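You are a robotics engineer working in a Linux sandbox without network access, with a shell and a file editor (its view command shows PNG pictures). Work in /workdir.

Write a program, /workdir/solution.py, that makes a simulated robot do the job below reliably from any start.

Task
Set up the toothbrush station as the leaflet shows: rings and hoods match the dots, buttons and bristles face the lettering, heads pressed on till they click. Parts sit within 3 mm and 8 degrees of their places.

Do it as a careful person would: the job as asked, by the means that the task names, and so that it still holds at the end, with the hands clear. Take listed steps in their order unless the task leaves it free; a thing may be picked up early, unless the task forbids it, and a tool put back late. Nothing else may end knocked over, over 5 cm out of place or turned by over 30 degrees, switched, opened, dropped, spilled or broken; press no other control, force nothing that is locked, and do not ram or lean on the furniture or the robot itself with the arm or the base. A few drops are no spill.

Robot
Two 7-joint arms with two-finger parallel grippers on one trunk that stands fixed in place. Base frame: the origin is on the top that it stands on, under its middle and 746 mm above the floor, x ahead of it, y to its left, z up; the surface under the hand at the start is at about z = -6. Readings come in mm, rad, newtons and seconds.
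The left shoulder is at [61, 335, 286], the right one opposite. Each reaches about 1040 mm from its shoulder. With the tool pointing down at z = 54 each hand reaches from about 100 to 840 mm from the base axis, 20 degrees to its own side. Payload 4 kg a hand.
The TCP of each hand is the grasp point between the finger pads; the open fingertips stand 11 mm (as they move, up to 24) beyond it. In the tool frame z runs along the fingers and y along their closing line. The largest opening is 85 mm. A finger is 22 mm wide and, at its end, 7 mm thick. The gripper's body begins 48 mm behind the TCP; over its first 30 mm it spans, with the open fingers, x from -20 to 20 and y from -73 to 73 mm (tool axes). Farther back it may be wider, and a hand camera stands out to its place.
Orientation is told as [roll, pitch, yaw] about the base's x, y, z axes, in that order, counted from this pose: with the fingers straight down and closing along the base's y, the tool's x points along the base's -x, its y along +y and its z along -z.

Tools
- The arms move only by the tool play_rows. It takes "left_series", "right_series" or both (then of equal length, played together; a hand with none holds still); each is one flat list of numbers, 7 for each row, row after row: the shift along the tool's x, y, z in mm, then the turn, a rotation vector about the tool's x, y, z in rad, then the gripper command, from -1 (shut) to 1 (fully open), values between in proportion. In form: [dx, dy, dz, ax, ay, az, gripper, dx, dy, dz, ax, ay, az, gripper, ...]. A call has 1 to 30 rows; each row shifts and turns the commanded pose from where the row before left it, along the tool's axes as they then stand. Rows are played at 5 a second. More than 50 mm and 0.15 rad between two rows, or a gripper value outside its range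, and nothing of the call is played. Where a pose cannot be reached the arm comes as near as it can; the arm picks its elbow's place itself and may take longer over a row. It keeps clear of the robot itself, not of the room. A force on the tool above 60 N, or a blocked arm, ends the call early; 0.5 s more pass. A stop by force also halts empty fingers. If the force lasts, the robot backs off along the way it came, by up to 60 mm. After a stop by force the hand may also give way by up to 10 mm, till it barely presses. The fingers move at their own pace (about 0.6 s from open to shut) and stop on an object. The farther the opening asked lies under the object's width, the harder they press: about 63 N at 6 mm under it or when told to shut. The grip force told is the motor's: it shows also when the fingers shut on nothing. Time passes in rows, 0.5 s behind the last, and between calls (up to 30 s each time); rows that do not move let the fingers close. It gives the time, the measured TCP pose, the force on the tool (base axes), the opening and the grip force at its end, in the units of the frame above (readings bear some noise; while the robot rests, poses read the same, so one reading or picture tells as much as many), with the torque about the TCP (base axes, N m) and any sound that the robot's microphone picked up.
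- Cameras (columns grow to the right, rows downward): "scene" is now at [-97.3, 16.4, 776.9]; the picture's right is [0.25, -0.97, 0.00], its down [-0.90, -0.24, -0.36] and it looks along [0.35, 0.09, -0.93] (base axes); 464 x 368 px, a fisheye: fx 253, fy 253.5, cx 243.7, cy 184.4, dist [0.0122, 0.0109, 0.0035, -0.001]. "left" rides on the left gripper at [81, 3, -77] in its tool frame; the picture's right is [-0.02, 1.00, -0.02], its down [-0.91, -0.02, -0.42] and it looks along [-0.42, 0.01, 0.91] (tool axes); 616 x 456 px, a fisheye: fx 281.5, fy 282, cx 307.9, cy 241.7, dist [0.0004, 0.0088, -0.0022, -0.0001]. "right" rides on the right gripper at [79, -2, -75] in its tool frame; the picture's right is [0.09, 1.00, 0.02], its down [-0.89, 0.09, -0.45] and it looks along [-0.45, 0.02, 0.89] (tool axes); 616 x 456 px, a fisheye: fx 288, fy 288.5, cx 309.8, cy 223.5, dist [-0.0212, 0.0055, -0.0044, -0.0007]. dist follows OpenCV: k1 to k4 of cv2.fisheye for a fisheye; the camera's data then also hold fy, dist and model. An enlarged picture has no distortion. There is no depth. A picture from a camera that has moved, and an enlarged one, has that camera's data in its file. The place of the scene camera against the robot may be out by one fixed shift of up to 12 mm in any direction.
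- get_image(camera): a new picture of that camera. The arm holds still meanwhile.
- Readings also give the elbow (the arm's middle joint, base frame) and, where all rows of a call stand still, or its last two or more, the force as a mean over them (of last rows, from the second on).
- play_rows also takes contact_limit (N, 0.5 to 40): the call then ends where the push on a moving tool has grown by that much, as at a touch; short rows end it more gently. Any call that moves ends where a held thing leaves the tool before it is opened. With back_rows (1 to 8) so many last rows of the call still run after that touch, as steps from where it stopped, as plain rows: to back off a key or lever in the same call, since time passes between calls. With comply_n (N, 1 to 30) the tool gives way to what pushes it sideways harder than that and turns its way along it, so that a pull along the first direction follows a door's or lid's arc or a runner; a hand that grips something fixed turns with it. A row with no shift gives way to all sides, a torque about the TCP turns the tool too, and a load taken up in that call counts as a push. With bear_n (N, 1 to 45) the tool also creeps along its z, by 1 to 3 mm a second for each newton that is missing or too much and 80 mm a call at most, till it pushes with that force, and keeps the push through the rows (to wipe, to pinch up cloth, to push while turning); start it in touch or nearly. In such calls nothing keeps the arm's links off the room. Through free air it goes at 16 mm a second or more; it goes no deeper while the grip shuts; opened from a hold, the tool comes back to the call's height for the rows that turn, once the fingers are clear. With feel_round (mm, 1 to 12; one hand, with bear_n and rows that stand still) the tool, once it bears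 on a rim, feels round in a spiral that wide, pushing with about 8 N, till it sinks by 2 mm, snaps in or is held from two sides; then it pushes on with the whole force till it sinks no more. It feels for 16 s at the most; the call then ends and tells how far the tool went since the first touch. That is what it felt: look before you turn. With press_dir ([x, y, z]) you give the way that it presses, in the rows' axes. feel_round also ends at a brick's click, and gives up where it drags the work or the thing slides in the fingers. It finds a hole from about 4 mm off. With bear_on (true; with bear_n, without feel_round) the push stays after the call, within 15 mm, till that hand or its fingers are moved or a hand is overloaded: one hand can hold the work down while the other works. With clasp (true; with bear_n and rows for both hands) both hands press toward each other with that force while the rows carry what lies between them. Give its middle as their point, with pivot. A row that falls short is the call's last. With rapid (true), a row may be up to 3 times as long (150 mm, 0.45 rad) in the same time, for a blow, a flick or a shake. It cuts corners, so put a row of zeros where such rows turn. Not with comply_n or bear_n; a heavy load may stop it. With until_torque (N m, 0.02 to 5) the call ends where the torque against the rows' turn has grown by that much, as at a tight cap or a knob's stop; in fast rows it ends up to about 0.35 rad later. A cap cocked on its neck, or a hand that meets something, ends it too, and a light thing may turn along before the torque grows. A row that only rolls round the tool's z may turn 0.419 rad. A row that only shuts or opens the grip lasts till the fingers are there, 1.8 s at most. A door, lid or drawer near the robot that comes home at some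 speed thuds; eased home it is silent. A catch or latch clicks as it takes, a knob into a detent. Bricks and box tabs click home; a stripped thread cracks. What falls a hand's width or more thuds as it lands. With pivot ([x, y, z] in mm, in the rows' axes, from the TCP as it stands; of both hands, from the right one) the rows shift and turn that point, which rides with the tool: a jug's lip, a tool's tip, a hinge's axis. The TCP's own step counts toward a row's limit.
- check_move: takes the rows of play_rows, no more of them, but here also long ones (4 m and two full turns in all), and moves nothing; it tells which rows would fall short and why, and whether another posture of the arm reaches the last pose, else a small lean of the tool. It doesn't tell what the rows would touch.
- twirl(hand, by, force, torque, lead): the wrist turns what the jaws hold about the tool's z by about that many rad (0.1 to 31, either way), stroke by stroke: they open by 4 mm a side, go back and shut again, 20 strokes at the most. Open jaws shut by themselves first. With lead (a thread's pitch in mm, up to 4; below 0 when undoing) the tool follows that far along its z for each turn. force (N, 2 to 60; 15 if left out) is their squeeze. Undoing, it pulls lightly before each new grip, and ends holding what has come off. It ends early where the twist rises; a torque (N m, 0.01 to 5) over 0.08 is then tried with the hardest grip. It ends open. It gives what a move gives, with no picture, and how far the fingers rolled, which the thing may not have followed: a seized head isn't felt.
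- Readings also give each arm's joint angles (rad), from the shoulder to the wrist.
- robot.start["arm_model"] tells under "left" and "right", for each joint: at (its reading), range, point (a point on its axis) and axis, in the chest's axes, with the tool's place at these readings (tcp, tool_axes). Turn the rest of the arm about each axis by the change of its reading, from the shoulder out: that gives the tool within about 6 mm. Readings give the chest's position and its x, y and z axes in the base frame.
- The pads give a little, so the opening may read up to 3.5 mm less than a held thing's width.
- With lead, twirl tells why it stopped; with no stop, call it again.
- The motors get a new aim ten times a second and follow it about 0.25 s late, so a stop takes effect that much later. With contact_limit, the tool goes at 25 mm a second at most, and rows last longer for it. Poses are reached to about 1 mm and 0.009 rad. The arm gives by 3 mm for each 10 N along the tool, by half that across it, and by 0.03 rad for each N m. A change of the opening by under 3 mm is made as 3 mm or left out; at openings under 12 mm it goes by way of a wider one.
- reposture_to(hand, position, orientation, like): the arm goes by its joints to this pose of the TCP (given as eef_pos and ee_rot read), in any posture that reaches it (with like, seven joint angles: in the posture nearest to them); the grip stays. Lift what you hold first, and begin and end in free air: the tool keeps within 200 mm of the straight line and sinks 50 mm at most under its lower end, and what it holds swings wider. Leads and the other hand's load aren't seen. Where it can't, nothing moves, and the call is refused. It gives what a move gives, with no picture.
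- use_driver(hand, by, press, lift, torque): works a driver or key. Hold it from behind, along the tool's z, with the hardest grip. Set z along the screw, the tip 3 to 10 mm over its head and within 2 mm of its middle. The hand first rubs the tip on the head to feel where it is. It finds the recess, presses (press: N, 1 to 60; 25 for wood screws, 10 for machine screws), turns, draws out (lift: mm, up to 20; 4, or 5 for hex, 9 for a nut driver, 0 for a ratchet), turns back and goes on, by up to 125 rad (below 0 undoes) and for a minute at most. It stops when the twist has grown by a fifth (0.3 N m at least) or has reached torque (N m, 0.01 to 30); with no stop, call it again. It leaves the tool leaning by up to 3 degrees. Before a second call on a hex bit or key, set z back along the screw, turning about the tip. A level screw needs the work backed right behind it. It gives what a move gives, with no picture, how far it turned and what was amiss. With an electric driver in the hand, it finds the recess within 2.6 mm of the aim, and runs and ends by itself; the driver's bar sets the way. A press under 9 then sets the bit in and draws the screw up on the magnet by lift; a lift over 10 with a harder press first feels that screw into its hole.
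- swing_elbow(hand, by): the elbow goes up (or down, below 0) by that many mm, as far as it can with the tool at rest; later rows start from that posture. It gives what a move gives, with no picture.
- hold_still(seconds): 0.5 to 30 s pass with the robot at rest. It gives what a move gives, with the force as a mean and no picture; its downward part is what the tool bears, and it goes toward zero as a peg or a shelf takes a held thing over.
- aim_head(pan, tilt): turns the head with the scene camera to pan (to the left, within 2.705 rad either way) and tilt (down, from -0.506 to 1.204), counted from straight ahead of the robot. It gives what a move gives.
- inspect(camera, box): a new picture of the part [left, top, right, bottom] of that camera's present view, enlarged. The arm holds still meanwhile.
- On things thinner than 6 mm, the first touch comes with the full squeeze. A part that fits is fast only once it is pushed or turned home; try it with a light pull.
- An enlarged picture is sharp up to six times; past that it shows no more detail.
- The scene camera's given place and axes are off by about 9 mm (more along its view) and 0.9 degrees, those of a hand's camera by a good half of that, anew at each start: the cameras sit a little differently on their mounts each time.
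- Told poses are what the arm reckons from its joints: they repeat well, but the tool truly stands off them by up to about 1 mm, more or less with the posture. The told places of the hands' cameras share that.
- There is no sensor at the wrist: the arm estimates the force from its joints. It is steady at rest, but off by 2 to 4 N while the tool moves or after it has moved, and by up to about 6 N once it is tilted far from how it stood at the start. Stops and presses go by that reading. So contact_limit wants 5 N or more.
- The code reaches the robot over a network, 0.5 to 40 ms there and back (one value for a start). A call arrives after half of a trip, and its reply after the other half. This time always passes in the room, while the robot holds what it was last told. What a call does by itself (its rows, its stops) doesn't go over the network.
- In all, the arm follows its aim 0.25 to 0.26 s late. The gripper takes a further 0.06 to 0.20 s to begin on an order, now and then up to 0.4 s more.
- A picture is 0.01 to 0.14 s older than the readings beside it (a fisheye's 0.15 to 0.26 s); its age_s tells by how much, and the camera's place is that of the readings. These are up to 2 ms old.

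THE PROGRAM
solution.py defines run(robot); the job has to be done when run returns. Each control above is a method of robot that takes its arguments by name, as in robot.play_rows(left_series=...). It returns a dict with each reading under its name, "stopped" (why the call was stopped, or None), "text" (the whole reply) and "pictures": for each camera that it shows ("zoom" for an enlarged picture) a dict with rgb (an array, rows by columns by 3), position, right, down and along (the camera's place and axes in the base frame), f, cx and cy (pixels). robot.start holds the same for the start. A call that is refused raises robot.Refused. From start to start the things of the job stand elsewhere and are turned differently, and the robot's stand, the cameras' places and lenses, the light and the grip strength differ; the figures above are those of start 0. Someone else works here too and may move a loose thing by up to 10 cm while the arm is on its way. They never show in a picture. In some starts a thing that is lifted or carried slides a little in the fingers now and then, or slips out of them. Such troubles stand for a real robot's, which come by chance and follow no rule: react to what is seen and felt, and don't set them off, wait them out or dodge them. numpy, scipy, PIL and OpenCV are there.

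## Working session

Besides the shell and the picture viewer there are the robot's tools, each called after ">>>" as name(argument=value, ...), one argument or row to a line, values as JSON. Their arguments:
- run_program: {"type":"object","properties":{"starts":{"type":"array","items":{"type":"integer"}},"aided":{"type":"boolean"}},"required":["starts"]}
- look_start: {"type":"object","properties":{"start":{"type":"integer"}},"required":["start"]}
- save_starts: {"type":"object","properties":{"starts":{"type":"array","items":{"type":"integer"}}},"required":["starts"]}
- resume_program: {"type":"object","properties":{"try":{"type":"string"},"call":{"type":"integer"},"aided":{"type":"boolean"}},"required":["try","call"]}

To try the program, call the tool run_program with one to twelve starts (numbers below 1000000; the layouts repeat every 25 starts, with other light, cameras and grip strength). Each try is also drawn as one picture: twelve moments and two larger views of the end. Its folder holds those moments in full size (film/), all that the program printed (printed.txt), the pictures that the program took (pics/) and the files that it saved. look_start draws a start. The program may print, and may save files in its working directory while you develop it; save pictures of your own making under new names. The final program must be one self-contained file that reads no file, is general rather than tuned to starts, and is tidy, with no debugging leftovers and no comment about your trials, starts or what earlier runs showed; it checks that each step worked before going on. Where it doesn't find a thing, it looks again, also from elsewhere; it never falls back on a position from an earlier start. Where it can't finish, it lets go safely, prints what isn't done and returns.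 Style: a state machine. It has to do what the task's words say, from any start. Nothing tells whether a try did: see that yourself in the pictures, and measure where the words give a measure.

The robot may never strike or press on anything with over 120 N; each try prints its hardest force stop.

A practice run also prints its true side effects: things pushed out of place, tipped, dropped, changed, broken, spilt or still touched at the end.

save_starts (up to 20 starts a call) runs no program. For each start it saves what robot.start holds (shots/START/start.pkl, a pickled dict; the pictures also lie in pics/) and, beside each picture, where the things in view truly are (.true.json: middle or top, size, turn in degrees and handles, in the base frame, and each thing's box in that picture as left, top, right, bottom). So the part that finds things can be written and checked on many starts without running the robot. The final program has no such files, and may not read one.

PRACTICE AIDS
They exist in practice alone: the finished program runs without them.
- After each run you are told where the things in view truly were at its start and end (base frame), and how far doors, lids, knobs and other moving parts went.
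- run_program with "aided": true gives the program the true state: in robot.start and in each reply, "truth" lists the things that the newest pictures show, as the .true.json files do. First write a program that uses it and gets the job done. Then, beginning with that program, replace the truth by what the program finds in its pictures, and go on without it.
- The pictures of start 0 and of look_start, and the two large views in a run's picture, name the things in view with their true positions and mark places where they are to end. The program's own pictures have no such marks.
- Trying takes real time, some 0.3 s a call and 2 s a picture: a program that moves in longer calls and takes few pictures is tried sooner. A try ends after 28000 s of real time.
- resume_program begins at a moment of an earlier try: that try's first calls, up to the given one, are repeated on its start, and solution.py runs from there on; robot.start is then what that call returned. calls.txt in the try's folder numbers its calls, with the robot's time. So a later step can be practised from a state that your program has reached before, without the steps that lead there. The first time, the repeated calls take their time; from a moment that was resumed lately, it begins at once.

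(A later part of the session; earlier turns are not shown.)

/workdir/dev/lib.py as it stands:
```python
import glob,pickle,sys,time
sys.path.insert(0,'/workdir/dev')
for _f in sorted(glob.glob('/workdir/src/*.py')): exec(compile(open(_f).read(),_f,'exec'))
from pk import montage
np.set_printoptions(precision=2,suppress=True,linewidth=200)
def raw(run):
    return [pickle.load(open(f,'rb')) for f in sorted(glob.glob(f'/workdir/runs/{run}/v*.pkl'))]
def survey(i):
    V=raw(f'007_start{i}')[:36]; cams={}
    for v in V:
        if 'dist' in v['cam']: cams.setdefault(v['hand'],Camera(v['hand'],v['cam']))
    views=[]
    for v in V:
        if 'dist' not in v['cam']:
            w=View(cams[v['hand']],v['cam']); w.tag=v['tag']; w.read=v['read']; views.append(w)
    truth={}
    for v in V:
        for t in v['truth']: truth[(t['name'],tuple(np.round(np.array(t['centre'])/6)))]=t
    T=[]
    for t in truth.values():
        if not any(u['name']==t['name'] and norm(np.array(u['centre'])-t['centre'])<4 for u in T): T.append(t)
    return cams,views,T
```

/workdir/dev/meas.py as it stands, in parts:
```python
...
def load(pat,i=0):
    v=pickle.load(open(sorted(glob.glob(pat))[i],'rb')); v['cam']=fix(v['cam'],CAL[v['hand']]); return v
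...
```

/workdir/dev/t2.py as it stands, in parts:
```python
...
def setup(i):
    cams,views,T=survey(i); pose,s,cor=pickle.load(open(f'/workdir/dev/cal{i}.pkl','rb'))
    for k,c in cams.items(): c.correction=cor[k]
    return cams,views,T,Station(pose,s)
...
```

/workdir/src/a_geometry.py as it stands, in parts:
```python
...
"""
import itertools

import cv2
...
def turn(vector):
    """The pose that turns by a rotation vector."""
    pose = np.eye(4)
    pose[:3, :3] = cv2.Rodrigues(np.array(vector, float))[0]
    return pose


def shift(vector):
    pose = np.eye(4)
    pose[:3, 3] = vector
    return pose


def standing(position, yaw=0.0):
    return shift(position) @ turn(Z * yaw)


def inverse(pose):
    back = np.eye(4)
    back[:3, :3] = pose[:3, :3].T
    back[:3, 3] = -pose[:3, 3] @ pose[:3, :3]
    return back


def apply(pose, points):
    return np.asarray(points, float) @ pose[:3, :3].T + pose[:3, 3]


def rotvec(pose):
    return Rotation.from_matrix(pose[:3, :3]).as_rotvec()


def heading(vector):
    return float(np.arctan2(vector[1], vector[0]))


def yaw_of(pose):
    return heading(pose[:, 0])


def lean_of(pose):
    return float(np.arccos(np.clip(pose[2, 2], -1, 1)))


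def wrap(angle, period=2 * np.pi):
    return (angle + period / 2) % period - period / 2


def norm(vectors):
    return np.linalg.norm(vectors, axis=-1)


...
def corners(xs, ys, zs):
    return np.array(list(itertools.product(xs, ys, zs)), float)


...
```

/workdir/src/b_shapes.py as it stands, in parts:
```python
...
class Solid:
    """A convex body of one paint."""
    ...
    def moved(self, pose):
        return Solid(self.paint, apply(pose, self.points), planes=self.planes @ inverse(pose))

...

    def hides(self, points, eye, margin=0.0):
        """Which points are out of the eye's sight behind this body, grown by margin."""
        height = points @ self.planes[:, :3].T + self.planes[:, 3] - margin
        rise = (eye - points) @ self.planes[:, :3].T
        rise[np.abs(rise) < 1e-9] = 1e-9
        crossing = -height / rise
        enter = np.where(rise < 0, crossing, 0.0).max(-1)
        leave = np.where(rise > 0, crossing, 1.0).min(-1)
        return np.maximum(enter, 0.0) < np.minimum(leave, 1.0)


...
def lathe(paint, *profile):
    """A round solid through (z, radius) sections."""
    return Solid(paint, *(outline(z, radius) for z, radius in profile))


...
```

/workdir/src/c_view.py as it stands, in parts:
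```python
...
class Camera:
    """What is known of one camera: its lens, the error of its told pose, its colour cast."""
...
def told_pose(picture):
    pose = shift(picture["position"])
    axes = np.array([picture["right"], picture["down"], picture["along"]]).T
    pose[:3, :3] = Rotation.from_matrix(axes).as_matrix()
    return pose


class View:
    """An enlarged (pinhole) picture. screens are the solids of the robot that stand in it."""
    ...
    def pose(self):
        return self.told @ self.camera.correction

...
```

View /workdir/start0/pics/000_scene.png

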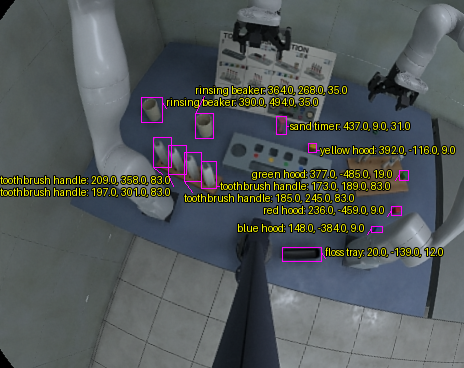

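```bash
cd /workdir && cat dev/pk.py && ls runs/007_start0 runs/005_start3 && python dev/pk.py 4 0.6 runs/007_start0/v*survey*.pkl && cp pics/a.png pics/s0.png && python dev/pk.py 6 0.45 runs/005_start3/v*.pkl && cp pics/a.png pics/s1.png
```

```text
import sys,pickle,glob,numpy as np,cv2
def montage(ims,cols,scale,out):
    ims=[cv2.resize(i,None,fx=scale,fy=scale,interpolation=cv2.INTER_AREA if scale<1 else cv2.INTER_CUBIC) for i in ims]
    H=max(i.shape[0] for i in ims);W=max(i.shape[1] for i in ims); rows=(len(ims)+cols-1)//cols
    m=np.zeros((rows*H,cols*W,3),np.uint8)
    for k,i in enumerate(ims): m[k//cols*H:k//cols*H+i.shape[0],k%cols*W:k%cols*W+i.shape[1]]=i
    cv2.imwrite(out,m[...,::-1])
if __name__=='__main__':
    montage([pickle.load(open(f,'rb'))['cam']['rgb'] for f in sys.argv[3:]],int(sys.argv[1]),float(sys.argv[2]),'pics/a.png')
runs/005_start3:
calls.txt
film
film.png
pics
printed.txt
solution.py
v001_head_above.pkl
v002_head_grip.pkl
v003_head_held.pkl
v004_head_side0.pkl
v005_head_side0x.pkl
v006_head_side0x.pkl
v007_head_side1.pkl
v008_head_side1x.pkl
v009_head_side1x.pkl
v010_head_under.pkl
v011_hood_above.pkl
v012_hood_grip.pkl
v013_hood_held.pkl
v014_hood_side0.pkl
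v015_hood_side1.pkl
v016_hood_under.pkl
v017_ring_above.pkl
v018_ring_grip.pkl
v019_ring_held.pkl
v020_ring_side0.pkl
v021_ring_side1.pkl
v022_ring_under.pkl
v023_timer_above.pkl
v024_timer_grip.pkl
v025_timer_held.pkl
v026_timer_side0.pkl
v027_timer_side1.pkl
v028_timer_under.pkl
v029_beaker_above.pkl
v030_beaker_grip.pkl
v031_beaker_held.pkl
v032_beaker_side0.pkl
v033_beaker_side1.pkl
v034_beaker_under.pkl
v035_handle_above.pkl
v036_handle_grip.pkl
v037_handle_held.pkl
v038_handle_side0.pkl
v039_handle_side0x.pkl
v040_handle_side0x.pkl
v041_handle_side1.pkl
v042_handle_side1x.pkl
v043_handle_side1x.pkl
v044_handle_under.pkl

runs/007_start0:
calls.txt
film
film.png
pics
printed.txt
solution.py
start.pkl
v001_scene.pkl
v002_sz.pkl
v003_sz.pkl
v004_sz.pkl
v005_survey_left.pkl
v006_survey_left.pkl
v007_raw_left.pkl
v008_survey_left.pkl
v009_survey_left.pkl
v010_raw_left.pkl
v011_survey_left.pkl
v012_survey_left.pkl
v013_raw_left.pkl
v014_survey_left.pkl
v015_survey_left.pkl
v016_raw_left.pkl
v017_cal_left.pkl
v018_cal_left.pkl
v019_cal_left.pkl
v020_cal_left.pkl
v021_survey_right.pkl
v022_survey_right.pkl
v023_raw_right.pkl
v024_survey_right.pkl
v025_survey_right.pkl
v026_raw_right.pkl
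v027_survey_right.pkl
v028_survey_right.pkl
v029_raw_right.pkl
v030_survey_right.pkl
v031_survey_right.pkl
v032_raw_right.pkl
v033_cal_right.pkl
v034_cal_right.pkl
v035_cal_right.pkl
v036_cal_right.pkl
```

View /workdir/pics/s0.png

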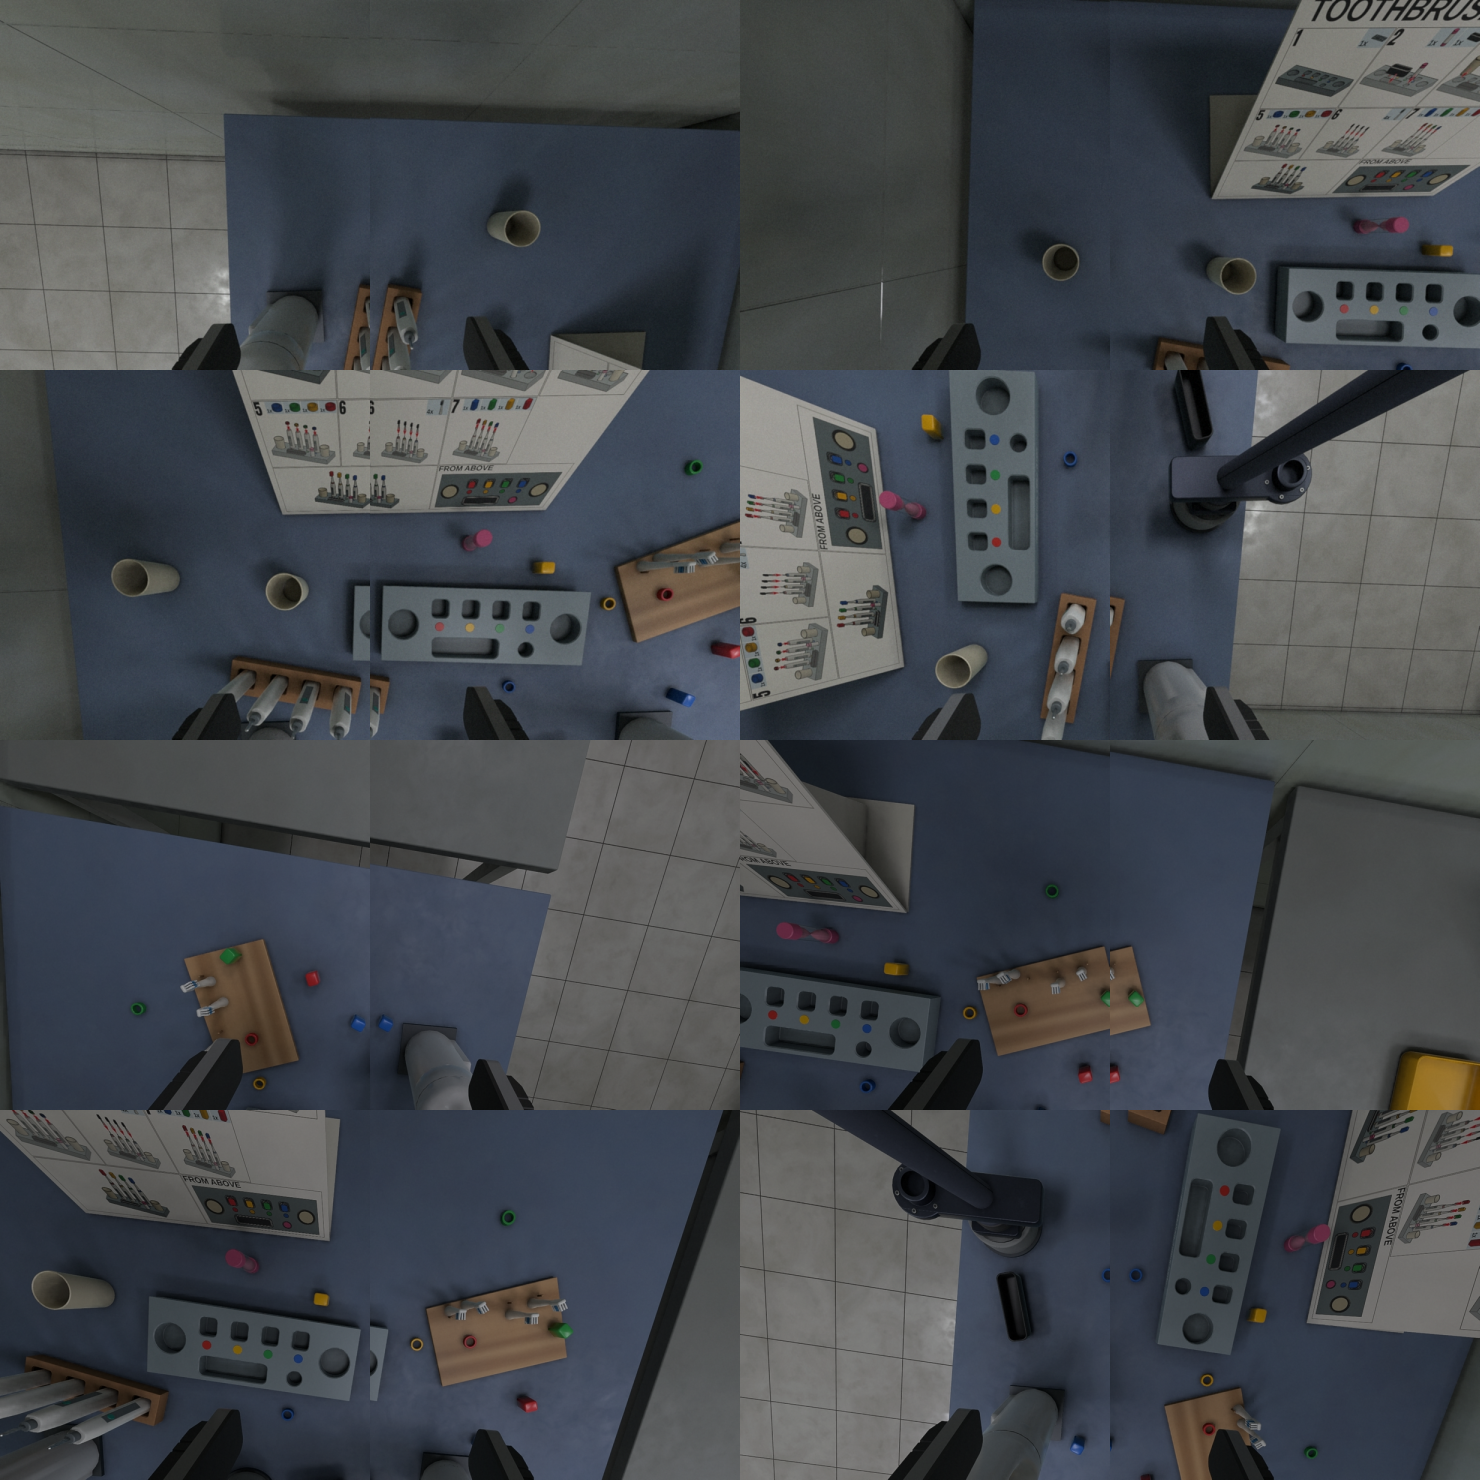

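View /workdir/pics/s1.png

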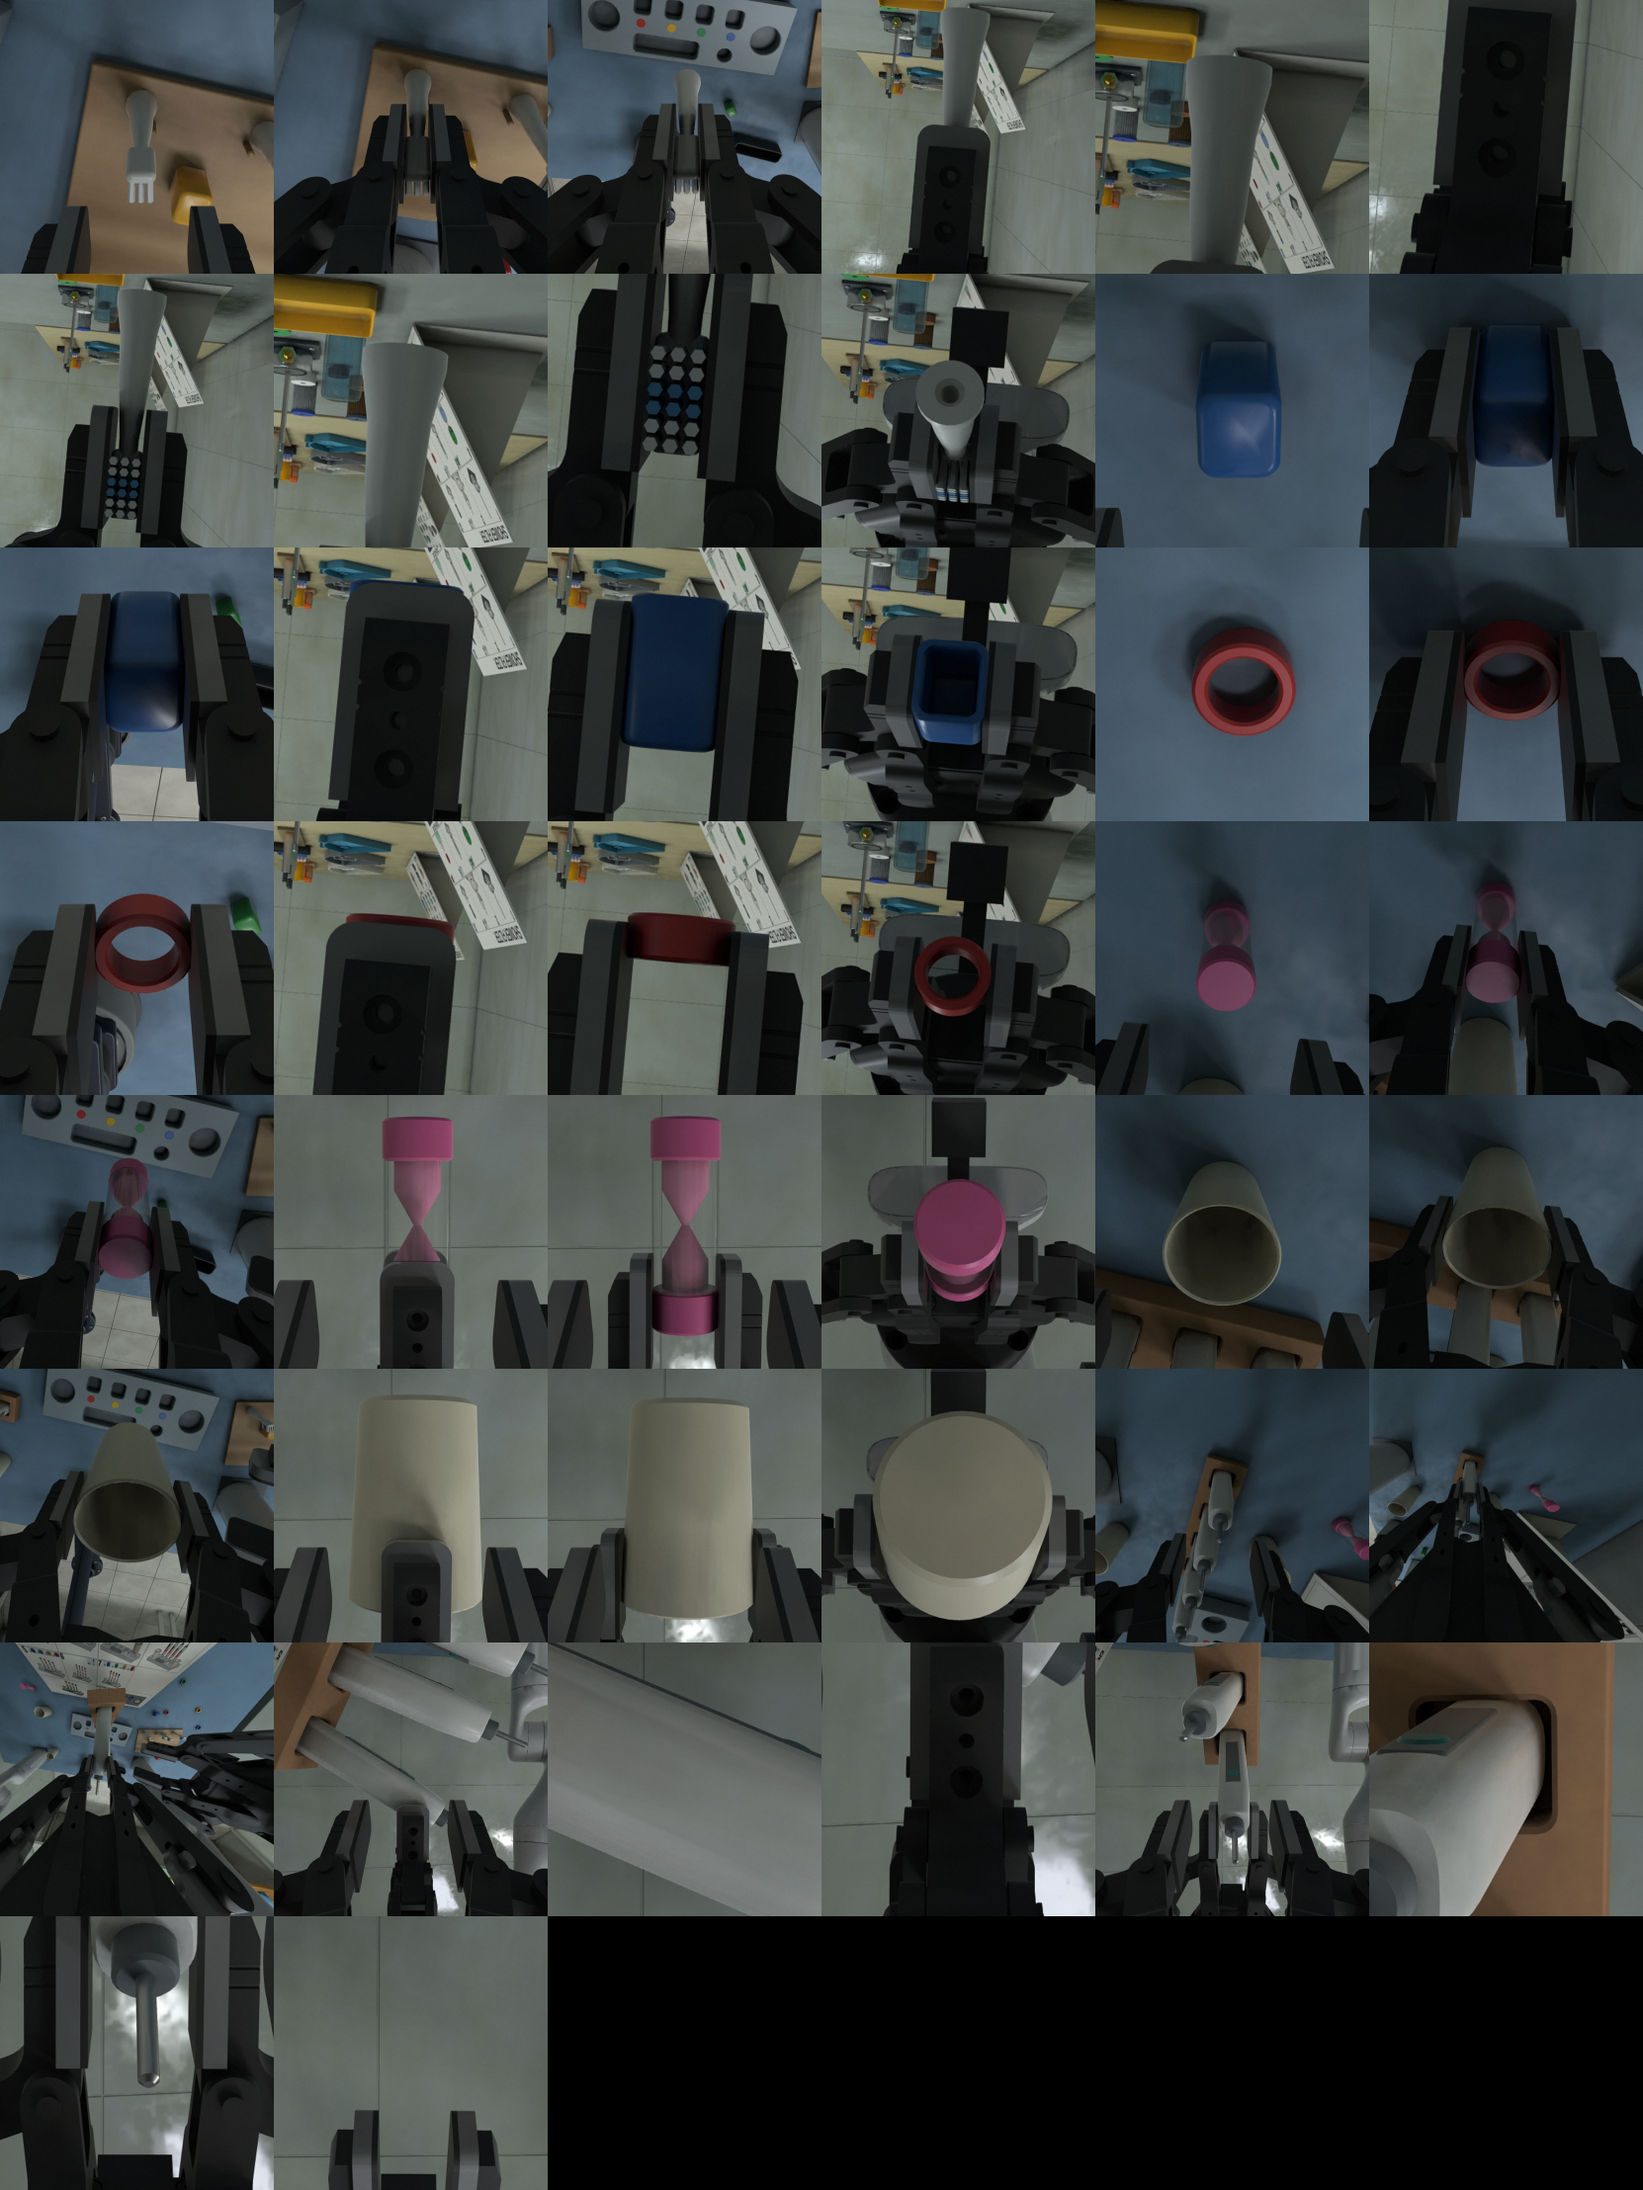

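```bash
cd /workdir && cat > dev/t3.py <<'E'
from t2 import *
for i in range(10):
    cams,views,T,st=setup(i)
    H=sorted([t for t in T if 'handle' in t['name']],key=lambda t:t['centre'][1])
    a=np.degrees(heading(np.array(H[-1]['centre'])-H[0]['centre']))
    print(i,'s %.3f'%st.scale,'st',st.pose[:3,3].round(0),round(np.degrees(yaw_of(st.pose))),'rack',round(a),[(int(t['centre'][0]),int(t['centre'][1]),int(wrap(t['yaw']-a,360))) for t in H],'heads',[(int(t['centre'][0]),int(t['centre'][1]),int(t['yaw'])) for t in T if 'head' in t['name']])
print(T[0]); print(set(t['name'] for t in T))
E
cd dev && python t3.py; cd ..; ls runs/007_start3 | tail -22 | tr '\n' ' '; python dev/pk.py 3 0.8 runs/007_start3/v*fing.pkl runs/007_start3/v*hand.pkl
```

```text
0 s 1.029 st [295. -10.  -6.] -93 rack 78 [(173, 189, -31), (185, 245, 2), (197, 301, 148), (209, 358, 122)] heads []
1 s 1.005 st [ 277. -155.   -2.] -98 rack 82 [(297, 92, 0), (305, 148, -87), (312, 204, -54), (320, 260, 0)] heads [(277, -417, -78)]
2 s 0.969 st [268. -85. -10.] -102 rack 78 [(271, 130, 128), (282, 183, -168), (293, 236, 58), (304, 289, 2)] heads [(276, -332, -123)]
3 s 0.928 st [270. -58.  -2.] -99 rack 80 [(242, 193, -98), (252, 244, 103), (261, 296, -93), (270, 347, -77)] heads []
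4 s 0.954 st [309. -31.  -6.] -79 rack 99 [(123, 63, -147), (115, 116, 10), (106, 169, -19), (98, 222, -90)] heads []
5 s 0.946 st [285.  20.  -6.] -86 rack 98 [(282, 288, 92), (275, 340, -15), (268, 393, 30), (261, 445, 15)] heads []
6 s 0.949 st [279. -69.  -0.] -99 rack 69 [(163, 176, -56), (182, 226, 172), (202, 275, -171), (221, 325, -147)] heads [(265, -328, -80), (275, -371, -99)]
7 s 0.976 st [244. -48.  -7.] -88 rack 81 [(181, 194, 165), (190, 248, 27), (198, 302, 49), (207, 356, -160)] heads []
8 s 0.937 st [311. -17.  -5.] -85 rack 74 [(270, 261, -76), (285, 312, 9), (299, 362, 95), (314, 412, -30)] heads []
9 s 1.007 st [305.   4.  -9.] -87 rack 104 [(257, 290, -97), (244, 345, 171), (231, 400, -27), (217, 455, 165)] heads []
{'name': 'toothbrush handle', 'centre': [217.0, 455.0, 78.0], 'size': [26.0, 29.0, 162.0], 'yaw': -91.0, 'tilt': 0, 'foot_top_z': [-3.0, 159.0]}
{'red hood', 'blue hood', 'red ring', 'green hood', 'sand timer', 'yellow ring', 'yellow hood', 'green ring', 'blue ring', 'rinsing beaker', 'floss tray', 'toothbrush handle'}
v028_survey_right.pkl v029_raw_right.pkl v030_survey_right.pkl v031_survey_right.pkl v032_raw_right.pkl v033_cal_right.pkl v034_cal_right.pkl v035_cal_right.pkl v036_cal_right.pkl v037_hand.pkl v038_fing.pkl v039_fing.pkl v040_fing.pkl v041_fing.pkl v042_hand.pkl v043_fing.pkl v044_post.pkl v045_postraw.pkl v046_post.pkl v047_postraw.pkl v048_post.pkl v049_postraw.pkl 
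```

View /workdir/pics/a.png

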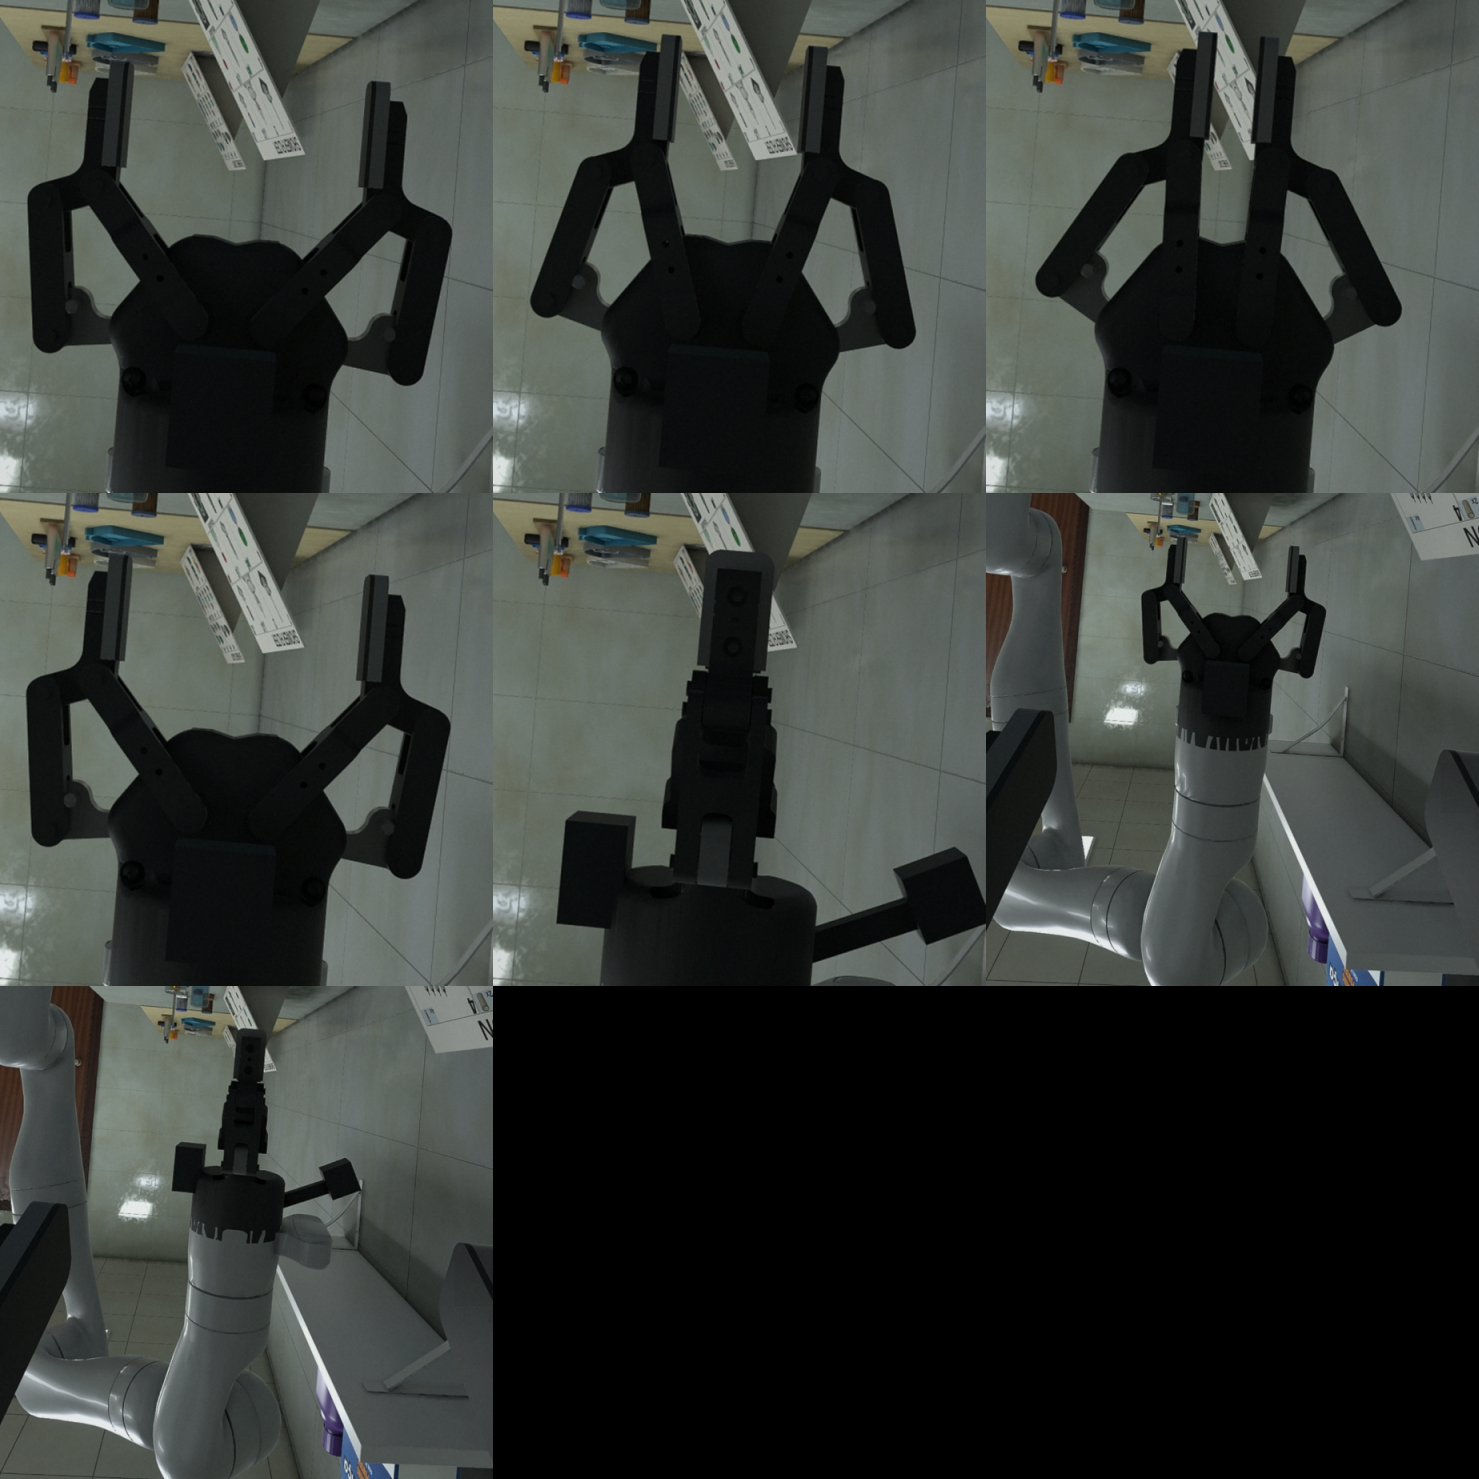

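```bash
cd /workdir && python - <<'E'
import pickle
s=pickle.load(open('runs/007_start0/start.pkl','rb'))
print([k for k in s]); print(s['arm_model']['left']); print({k:v for k,v in s['arm_model'].items() if k not in('left','right')})
E
cat dev/t1.py; grep -n "truth\|true" -i runs/005_start3/printed.txt | head -3; head -c 600 runs/005_start3/calls.txt
```

```text
['stopped', 'text', 't', 'left_eef_pos', 'left_ee_rot', 'left_ft_force', 'left_ft_torque', 'left_opening', 'left_gripper_force', 'left_joint angles', 'left_elbow', 'right_eef_pos', 'right_ee_rot', 'right_ft_force', 'right_ft_torque', 'right_opening', 'right_gripper_force', 'right_joint angles', 'right_elbow', 'chest position', 'chest axes', 'head pan, tilt', 'truth', 'arm_model']
{'at': [0.24086, 0.36914, -0.42534, 1.37846, 0.1508, 1.42506, 2.48011], 'range': [[-3.05433, 3.05433], [-2.19911, 2.19911], [-3.05433, 3.05433], [0.03491, 2.53073], [-3.05433, 3.05433], [-2.04204, 2.04204], [-3.05433, 3.05433]], 'point': [[60.0, 330.0, -128.3], [61.3, 335.2, 0.0], [136.5, 323.3, 196.2], [206.5, 300.1, 393.4], [365.3, 168.2, 364.3], [447.8, 103.6, 349.0], [447.8, 103.3, 181.6]], 'axis': [[0.0, 0.0, -1.0], [0.2386, 0.9711, 0.0], [0.3504, -0.0861, 0.9327], [0.591, 0.7928, -0.1489], [0.7802, -0.6087, -0.1442], [0.6151, 0.7884, -0.0002], [0.0006, -0.0007, -1.0]], 'slides': [False, False, False, False, False, False, False], 'tcp': [447.9, 103.2, 39.5], 'tool_axes': [[-1.0, 0.0011, -0.0006], [0.0011, 1.0, -0.0007], [0.0006, -0.0007, -1.0]]}
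{}
from lib import *
def chain(m,q,chest):
    T=np.eye(4); A=[];P=[]
    for a,p,q0,qi in zip(m['axis'],m['point'],m['at'],q):
        a=unit(np.array(a)); p=np.array(p)+chest
        A.append(T[:3,:3]@a);P.append(apply(T,p))
        T=T@shift(p)@turn(a*(qi-q0))@shift(-p)
    return np.array(A),np.array(P)
for i in range(10):
    cams,views,T=survey(i); t=time.time(); s0=pickle.load(open(f'runs/007_start{i}/start.pkl','rb'))
    f=[find_station(v,28) for v in views if v.tag.startswith('cal')]
    st=f[2][0]
    cal=[v for v in views if v.tag!='sz']
    S=read_dots(cal,st,16); e=calibrate(S,st); n=len(S)
    S=read_dots(cal,st,5); e=calibrate(S,st)
    print(i,n,len(S),round(e,3),st.pose[:3,3],round(np.degrees(yaw_of(st.pose)),1),round(st.scale,4),[ (round(t['size'][2]/st.scale,1)) for t in T if 'handle' in t['name']][0],min(t['foot_top_z'][0] for t in T))
    pickle.dump((st.pose,st.scale,{k:c.correction for k,c in cams.items()}),open(f'dev/cal{i}.pkl','wb'))
    for h in('left','right'):
        Sh=[s for s in S if s[0].camera.name==h]; s1=Station(st.pose,st.scale); e1=calibrate(Sh,s1)
        J={id(v):chain(s0['arm_model'][h],v.read[h+'_joint angles'],np.array(s0['chest position'])) for v,*_ in Sh}
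        def res(x):
            dots=apply(standing(x[:3],x[3]),DOTS*x[4]); C=shift(x[5:8])@turn(x[8:11]*1e-3); out=[]
            for v,k,px,_ in Sh:
                A,P=J[id(v)]; d=dots[k]-(np.cross(A,dots[k]-P)*x[11:,None]*1e-3).sum(0)
                v.camera.correction=C; out.append((v.project(d)-px)/v.pixels_per_mm(d))
            return np.concatenate(out+[x[11:]*0.1])
        r=least_squares(res,np.r_[st.pose[:3,3],yaw_of(st.pose),st.scale,np.zeros(13)])
        print('   ',h,round(e1,3),s1.pose[:3,3]-st.pose[:3,3],round(s1.scale,4),'joint',round(norm(r.fun[:-7].reshape(-1,2)).mean(),3),r.x[11:],r.x[:3]-st.pose[:3,3])
1 10.2 s reposture_to
2 17.8 s reposture_to
3 20.1 s play_rows
4 21.2 s play_rows
5 22.3 s play_rows
6 24.0 s play_rows
7 24.0 s inspect
8 28.3 s play_rows
9 34.2 s play_rows
10 34.2 s inspect
11 37.5 s play_rows
12 39.8 s play_rows
13 39.8 s inspect
14 39.8 s inspect
15 39.8 s inspect
16 39.8 s inspect
17 43.3 s play_rows
18 43.3 s inspect
19 43.4 s inspect
20 43.4 s inspect
21 46.5 s play_rows
22 46.5 s inspect
23 50.2 s play_rows
24 51.9 s play_rows
25 54.4 s play_rows
26 55.5 s play_rows
27 57.3 s play_rows
28 58.4 s play_rows
29 59.3 s play_rows
30 61.2 s play_rows
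31 61.2 s inspect
32 63
```

```bash
cd /workdir && cat > src/g_hand.py <<'E'
# ---------------------------------------------------------------- the hand's body

FULL_OPENING = 85.0


def hand_pose(position, azimuth, tilt=0.0):
    """The tool pointing down with its camera toward azimuth; a tilt above 0 lowers the camera."""
    return standing(position, azimuth) @ turn(Y * tilt) @ turn(X * np.pi)


def tip_reach(opening):
    """How far the fingertips stand beyond the TCP."""
    return np.sqrt(57.0 ** 2 - (opening / 2 - 6) ** 2) - 32.7


@functools.lru_cache(None)
def finger_solids(opening):
    inner, tip = opening / 2, tip_reach(opening)
    elbow = 69 - 7 * (opening / FULL_OPENING) ** 2
    solids = []
    for side in (-1, 1):
        def plate(half, *section):
            return np.array([(x, side * y, z) for x in (-half, half) for y, z in section])

        pad = side * inner, side * (inner + 7.5)
        solids += [
            Solid("pad", corners((-11, 11), pad, (tip - 38, tip - 3.5)), corners((-7.5, 7.5), pad, [tip])),
            Solid("back", plate(8, (inner + 7, tip - 3), (inner + 14, tip - 6), (inner + 14, tip - 40),
                                (inner + 7, tip - 40))),
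            Solid("knuckle", plate(13.5, (inner + 1, tip - 38), (inner + 14, tip - 37), (inner + 30, tip - 43),
                                   (inner + 33, tip - 52), (inner + 1, tip - 52))),
            Solid("link", plate(19.5, (inner + 19, tip - 51), (inner + 24, tip - 44), (inner + 32, tip - 47),
                                (elbow + 6, -88), (elbow - 6, -94))),
            Solid("link", plate(19.5, (inner + 1, tip - 40), (inner + 13, tip - 40), (inner + 14, tip - 48),
                                (20, -80), (7, -76)))]
    return solids


BODY_SOLIDS = [
    Solid("palm", corners((-19, 19), (-22, 22), [-49]), corners((-19, 19), (-42, 42), (-75, -100))),
    lathe("wrist", (-92, 38), (-260, 40), (-330, 48)),
    Solid("plug", corners((-58, -33), (-18, 18), (-83, -122))),
    Solid("camera", corners((62, 98), (-16, 16), (-76, -118))),
    Solid("visor", corners((30, 78), (-46, 46), (-133, -175)))]


@functools.lru_cache(None)
def hand_skin(opening):
    """Points all over the hand, in the tool's frame."""
    return np.vstack([solid.skin(8 if solid.paint == "link" else 4) for solid in finger_solids(opening)]
                     + [solid.skin(12) for solid in BODY_SOLIDS])
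E
cat > src/h_arm.py <<'E'
# ---------------------------------------------------------------- an arm

ROW_TIME = 0.2
TOLD_ZERO = np.diag([-1.0, 1.0, -1.0])


class Halted(Exception):
    """A move ended before its goal."""


class Arm:
    """One arm with its hand camera. aim is the commanded pose of the tool, pose the measured one."""

    def __init__(self, robot, name):
        self.robot = robot
        self.name = name
        model = robot.start["arm_model"][name]
        axes, points = np.array(model["axis"]), np.array(model["point"])
        self.shoulder = np.array(robot.start["chest position"]) + (*points[0, :2], points[1, 2])
        self.side = np.sign(self.shoulder[1])
        links = np.diff([points[1], points[3], points[5], model["tcp"]], axis=0)
        self.links = norm(links)
        self.senses = np.sign([axes[0, 2], 1, 1, 1, axes[4] @ links[1], 1, axes[6] @ links[2]])
        self.asked = FULL_OPENING
        self.read(robot.start)
        self.aim = self.pose
        picture = robot.start["pictures"][name]
        self.camera = Camera(name, picture)
        self.mount = inverse(self.pose) @ told_pose(picture)

    def read(self, reply):
        self.pose = shift(reply[f"{self.name}_eef_pos"])
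        self.pose[:3, :3] = Rotation.from_euler("xyz", reply[f"{self.name}_ee_rot"]).as_matrix() @ TOLD_ZERO
        self.force = np.array(reply.get(f"{self.name}_mean force", reply[f"{self.name}_ft_force"]))
        self.opening = reply[f"{self.name}_opening"]
        self.squeeze = reply[f"{self.name}_gripper_force"]
        self.joints = np.array(reply[f"{self.name}_joint angles"]) * self.senses
        self.text = reply["text"]

    def wrist(self, pose):
        """Where the wrist is at a pose of the tool, seen from the shoulder."""
        return pose[:3, 3] - pose[:3, 2] * self.links[2] - self.shoulder

    def posture(self, pose):
        """The joint angles that reach a pose with the elbow straight up, or None."""
        wrist = self.wrist(pose)
        span, (upper, fore, _) = norm(wrist), self.links
        if not 255 < span < upper + fore - 12 or norm(wrist[:2]) < 90:
            return None
        pan = heading(wrist)
        lift = np.arccos(wrist[2] / span) - np.arccos((upper ** 2 + span ** 2 - fore ** 2) / (2 * upper * span))
        bend = np.arccos((span ** 2 - upper ** 2 - fore ** 2) / (2 * upper * fore))
        rest = inverse(turn(Z * pan) @ turn(Y * (lift + bend))) @ pose @ turn(Z * np.pi)
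        twist, nod, roll = heading(rest[:, 2]), lean_of(rest), np.arctan2(rest[2, 1], -rest[2, 0])
        if abs(pan) > 2.6 or abs(twist) > 2.2 or not 0.15 < nod < 1.95 or abs(roll) > 2.95:
            return None
        return np.array([pan, lift, 0.0, bend, twist, nod, roll])

    def rows(self, poses, speed, turn_speed):
        """Rows that lead from the commanded pose through poses in straight lines."""
        rows, last = [], self.aim
        for pose in poses:
            way, twist = pose[:3, 3] - last[:3, 3], rotvec(inverse(last) @ pose)
            count = int(max(norm(way) / speed, norm(twist) / turn_speed) / ROW_TIME) + 1
            for index in range(count):
                axes = (last @ turn(twist * index / count))[:3, :3]
                rows.append([*(way @ axes / count), *(twist / count)])
            last = pose
        return rows

    def series(self, rows):
        command = np.clip(2 * self.asked / FULL_OPENING - 1, -1, 1)
        return {f"{self.name}_series": [float(value) for row in rows for value in (*row, command)]}

    def play(self, rows, goal, **options):
        """Plays rows that end at goal. Returns whether all of them ran."""
        for first in range(0, len(rows), 30):
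            reply = self.robot.play_rows(**self.series(rows[first:first + 30]), **options)
            self.read(reply)
            if reply["stopped"]:
                self.aim = self.pose
                return False
        self.aim = goal
        return True

    def move(self, *poses, speed=200.0, turn_speed=0.7, settle=0):
        if not self.play(self.rows(poses, speed, turn_speed) + [np.zeros(6)] * settle, poses[-1]):
            raise Halted(self.text)

    def trimmed(self, pose):
        """What to command so that the measured pose becomes this one."""
        return pose @ inverse(self.pose) @ self.aim

    def feel(self, pose, limit, speed=25.0):
        """Goes toward a pose till the push has grown by limit. Returns whether it got there."""
        goal = self.trimmed(pose)
        return self.play(self.rows([goal], speed, 0.3), goal, contact_limit=limit)

    def grip(self, opening):
        self.asked = opening
        self.play([np.zeros(6)], self.aim)

    def reposture(self, pose):
        """Goes to a pose by the joints, which brings the elbow up."""
        like = self.posture(pose) * self.senses
        angles = Rotation.from_matrix(pose[:3, :3] @ TOLD_ZERO).as_euler("xyz")
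        reply = self.robot.reposture_to(hand=self.name, position=pose[:3, 3].tolist(), orientation=angles.tolist(),
                                        like=like.tolist())
        self.read(reply)
        self.aim = self.pose if reply["stopped"] else pose
        if reply["stopped"]:
            raise Halted(self.text)

    def look(self, points):
        """A view of the room round these points."""
        lens = self.pose @ self.mount @ self.camera.correction
        reply = self.robot.inspect(camera=self.name, box=self.camera.box(apply(inverse(lens), points)))
        fingers = [solid.moved(self.pose) for solid in finger_solids(round(self.opening))]
        return View(self.camera, reply["pictures"]["zoom"], fingers)
E
python - <<'E'
import re
p='/workdir/src/a_geometry.py'; s=open(p).read()
s=s.replace("import itertools\n","import functools\nimport itertools\n"); open(p,'w').write(s)
p='/workdir/src/b_shapes.py'; s=open(p).read()
s=s.replace('''    def hides(self''','''    def skin(self, spacing):
        """Points all over the surface."""
        patches = [self.points]
        for triangle in self.points[ConvexHull(self.points).simplices]:
            count = int(2 * norm(triangle - np.roll(triangle, 1, 0)).max() / spacing) + 1
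            weights = [(i, j, count - i - j) for i in range(count + 1) for j in range(count + 1 - i)]
            patches.append(np.array(weights) @ triangle / count)
        points = np.vstack(patches)
        return points[np.unique((points // spacing).astype(int), axis=0, return_index=True)[1]]

    def hides(self''',1); open(p,'w').write(s)
E
cat > build.py <<'E'
import glob,sys
parts=[open(f).read().rstrip('\n') for f in sorted(glob.glob('/workdir/src/*.py'))+sys.argv[1:]]
open('/workdir/solution.py','w').write('\n\n\n'.join(parts)+'\n')
E
cat > dev/hook.py <<'E'
import pickle,time
_LOG=open('log.txt','w'); _N=[0,0]
np.set_printoptions(precision=2,suppress=True,linewidth=200)
def log(*a): print(*a,file=_LOG,flush=True)
class Spy:
    def __init__(s,robot):
        s._r=robot; s.start=robot.start; s.Refused=robot.Refused; s.truth=robot.start.get('truth')
    def __getattr__(s,k):
        f=getattr(s._r,k)
        def g(**kw):
            try: r=f(**kw)
            except s.Refused as e:
                log('   REFUSED',k,e); raise
            _N[0]+=1; s.last=r
            if r.get('pictures'): s.truth=r.get('truth')
            h=kw.get('hand') or ('left' if 'left_series' in kw else 'right')
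            ex=[l for l in r['text'].split('\n') if l and not l.startswith(('t:','left_','right_','chest','head pan','left joints','right joints'))]
            if h+'_eef_pos' in r:
                o={a:b for a,b in kw.items() if 'series' not in a and a not in('position','orientation','like','hand')}
                log('   #%d %.1f'%(_N[0],r['t']),k[:4],len(kw.get(h+'_series',[]))//7,o or '',h[0],r[h+'_eef_pos'],r[h+'_ee_rot'],'F',r[h+'_ft_force'],'Tz',r[h+'_ft_torque'][2],'o',r[h+'_opening'],r[h+'_gripper_force'],'q',np.round(r[h+'_joint angles'],1).tolist(),r['stopped'] or '',ex or '')
            elif k=='check_move' and 'every row' not in r['text']: log('   #%d'%_N[0],r['text'][:400])
            return r
        return g
_look=Arm.look
def _spy_look(self,points):
    v=_look(self,points); r=self.robot.last; c=dict(r['pictures']['zoom']); v.number=_N[0]
    c['rgb']=cv2.imencode('.png',c['rgb'])[1]
    pickle.dump(dict(cam=c,hand=self.name,pose=self.pose,opening=self.opening,truth=r.get('truth'),correction=self.camera.correction,white=self.camera.white,tag=getattr(self,'tag','')),open('v%04d.pkl'%_N[0],'wb'))
    log('   look #%d'%_N[0],getattr(self,'tag',''))
    return v
Arm.look=_spy_look
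E
cd dev; python - <<'E'
from t2 import *
t=time.time(); print(len(hand_skin(30)),time.time()-t)
for i in (2,7):
    cams,views,T,st=setup(i); print(st.pose[:3,3],yaw_of(st.pose),st.scale)
    for t in T: print(t['name'],t['centre'],t['yaw'],t['foot_top_z'][0],end='; ')
E
```

```text
2548 0.07204103469848633
[268.2  -85.35 -10.43] -1.7733966585282734 0.9688650251862984
toothbrush handle [304.0, 289.0, 74.0] 81.0 -4.0; red ring [331.0, -489.0, -6.0] -156.0 -10.0; red hood [204.0, -540.0, 4.0] 17.0 -10.0; toothbrush handle [293.0, 236.0, 74.0] 137.0 -4.0; yellow ring [411.0, -443.0, -6.0] 136.0 -10.0; yellow hood [74.0, -473.0, 4.0] -148.0 -10.0; toothbrush handle [282.0, 183.0, 74.0] -90.0 -4.0; green ring [195.0, -445.0, 4.0] 46.0 0.0; green hood [188.0, -486.0, 14.0] 91.0 0.0; toothbrush handle [271.0, 130.0, 74.0] -153.0 -4.0; blue ring [361.0, -181.0, -6.0] -76.0 -10.0; blue hood [356.0, -272.0, 4.0] -108.0 -10.0; rinsing beaker [431.0, 212.0, 28.0] 45.0 -10.0; rinsing beaker [402.0, 94.0, 28.0] 86.0 -10.0; floss tray [334.0, -402.0, 7.0] -109.0 -10.0; sand timer [115.0, 122.0, 25.0] 36.0 -10.0; brush head [276.0, -332.0, 38.0] -123.0 0.0; [244.14 -48.21  -7.38] -1.5370275623273917 0.97579939256182
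toothbrush handle [207.0, 356.0, 77.0] -80.0 -2.0; red ring [168.0, -504.0, -3.0] 94.0 -7.0; red hood [486.0, -283.0, 7.0] -158.0 -7.0; toothbrush handle [198.0, 302.0, 77.0] 130.0 -1.0; yellow ring [364.0, -180.0, -3.0] 23.0 -7.0; yellow hood [414.0, -297.0, 7.0] -5.0 -7.0; toothbrush handle [190.0, 248.0, 77.0] 108.0 -2.0; green ring [319.0, -581.0, -3.0] -66.0 -7.0; green hood [473.0, -433.0, 7.0] -84.0 -7.0; toothbrush handle [181.0, 194.0, 77.0] -114.0 -2.0; blue ring [253.0, -510.0, -3.0] 107.0 -7.0; blue hood [170.0, -377.0, 7.0] -11.0 -7.0; rinsing beaker [342.0, 362.0, 31.0] -20.0 -7.0; rinsing beaker [385.0, 283.0, 31.0] -42.0 -7.0; floss tray [55.0, -156.0, 9.0] 32.0 -7.0; sand timer [40.0, 124.0, 28.0] 94.0 -7.0; 
```

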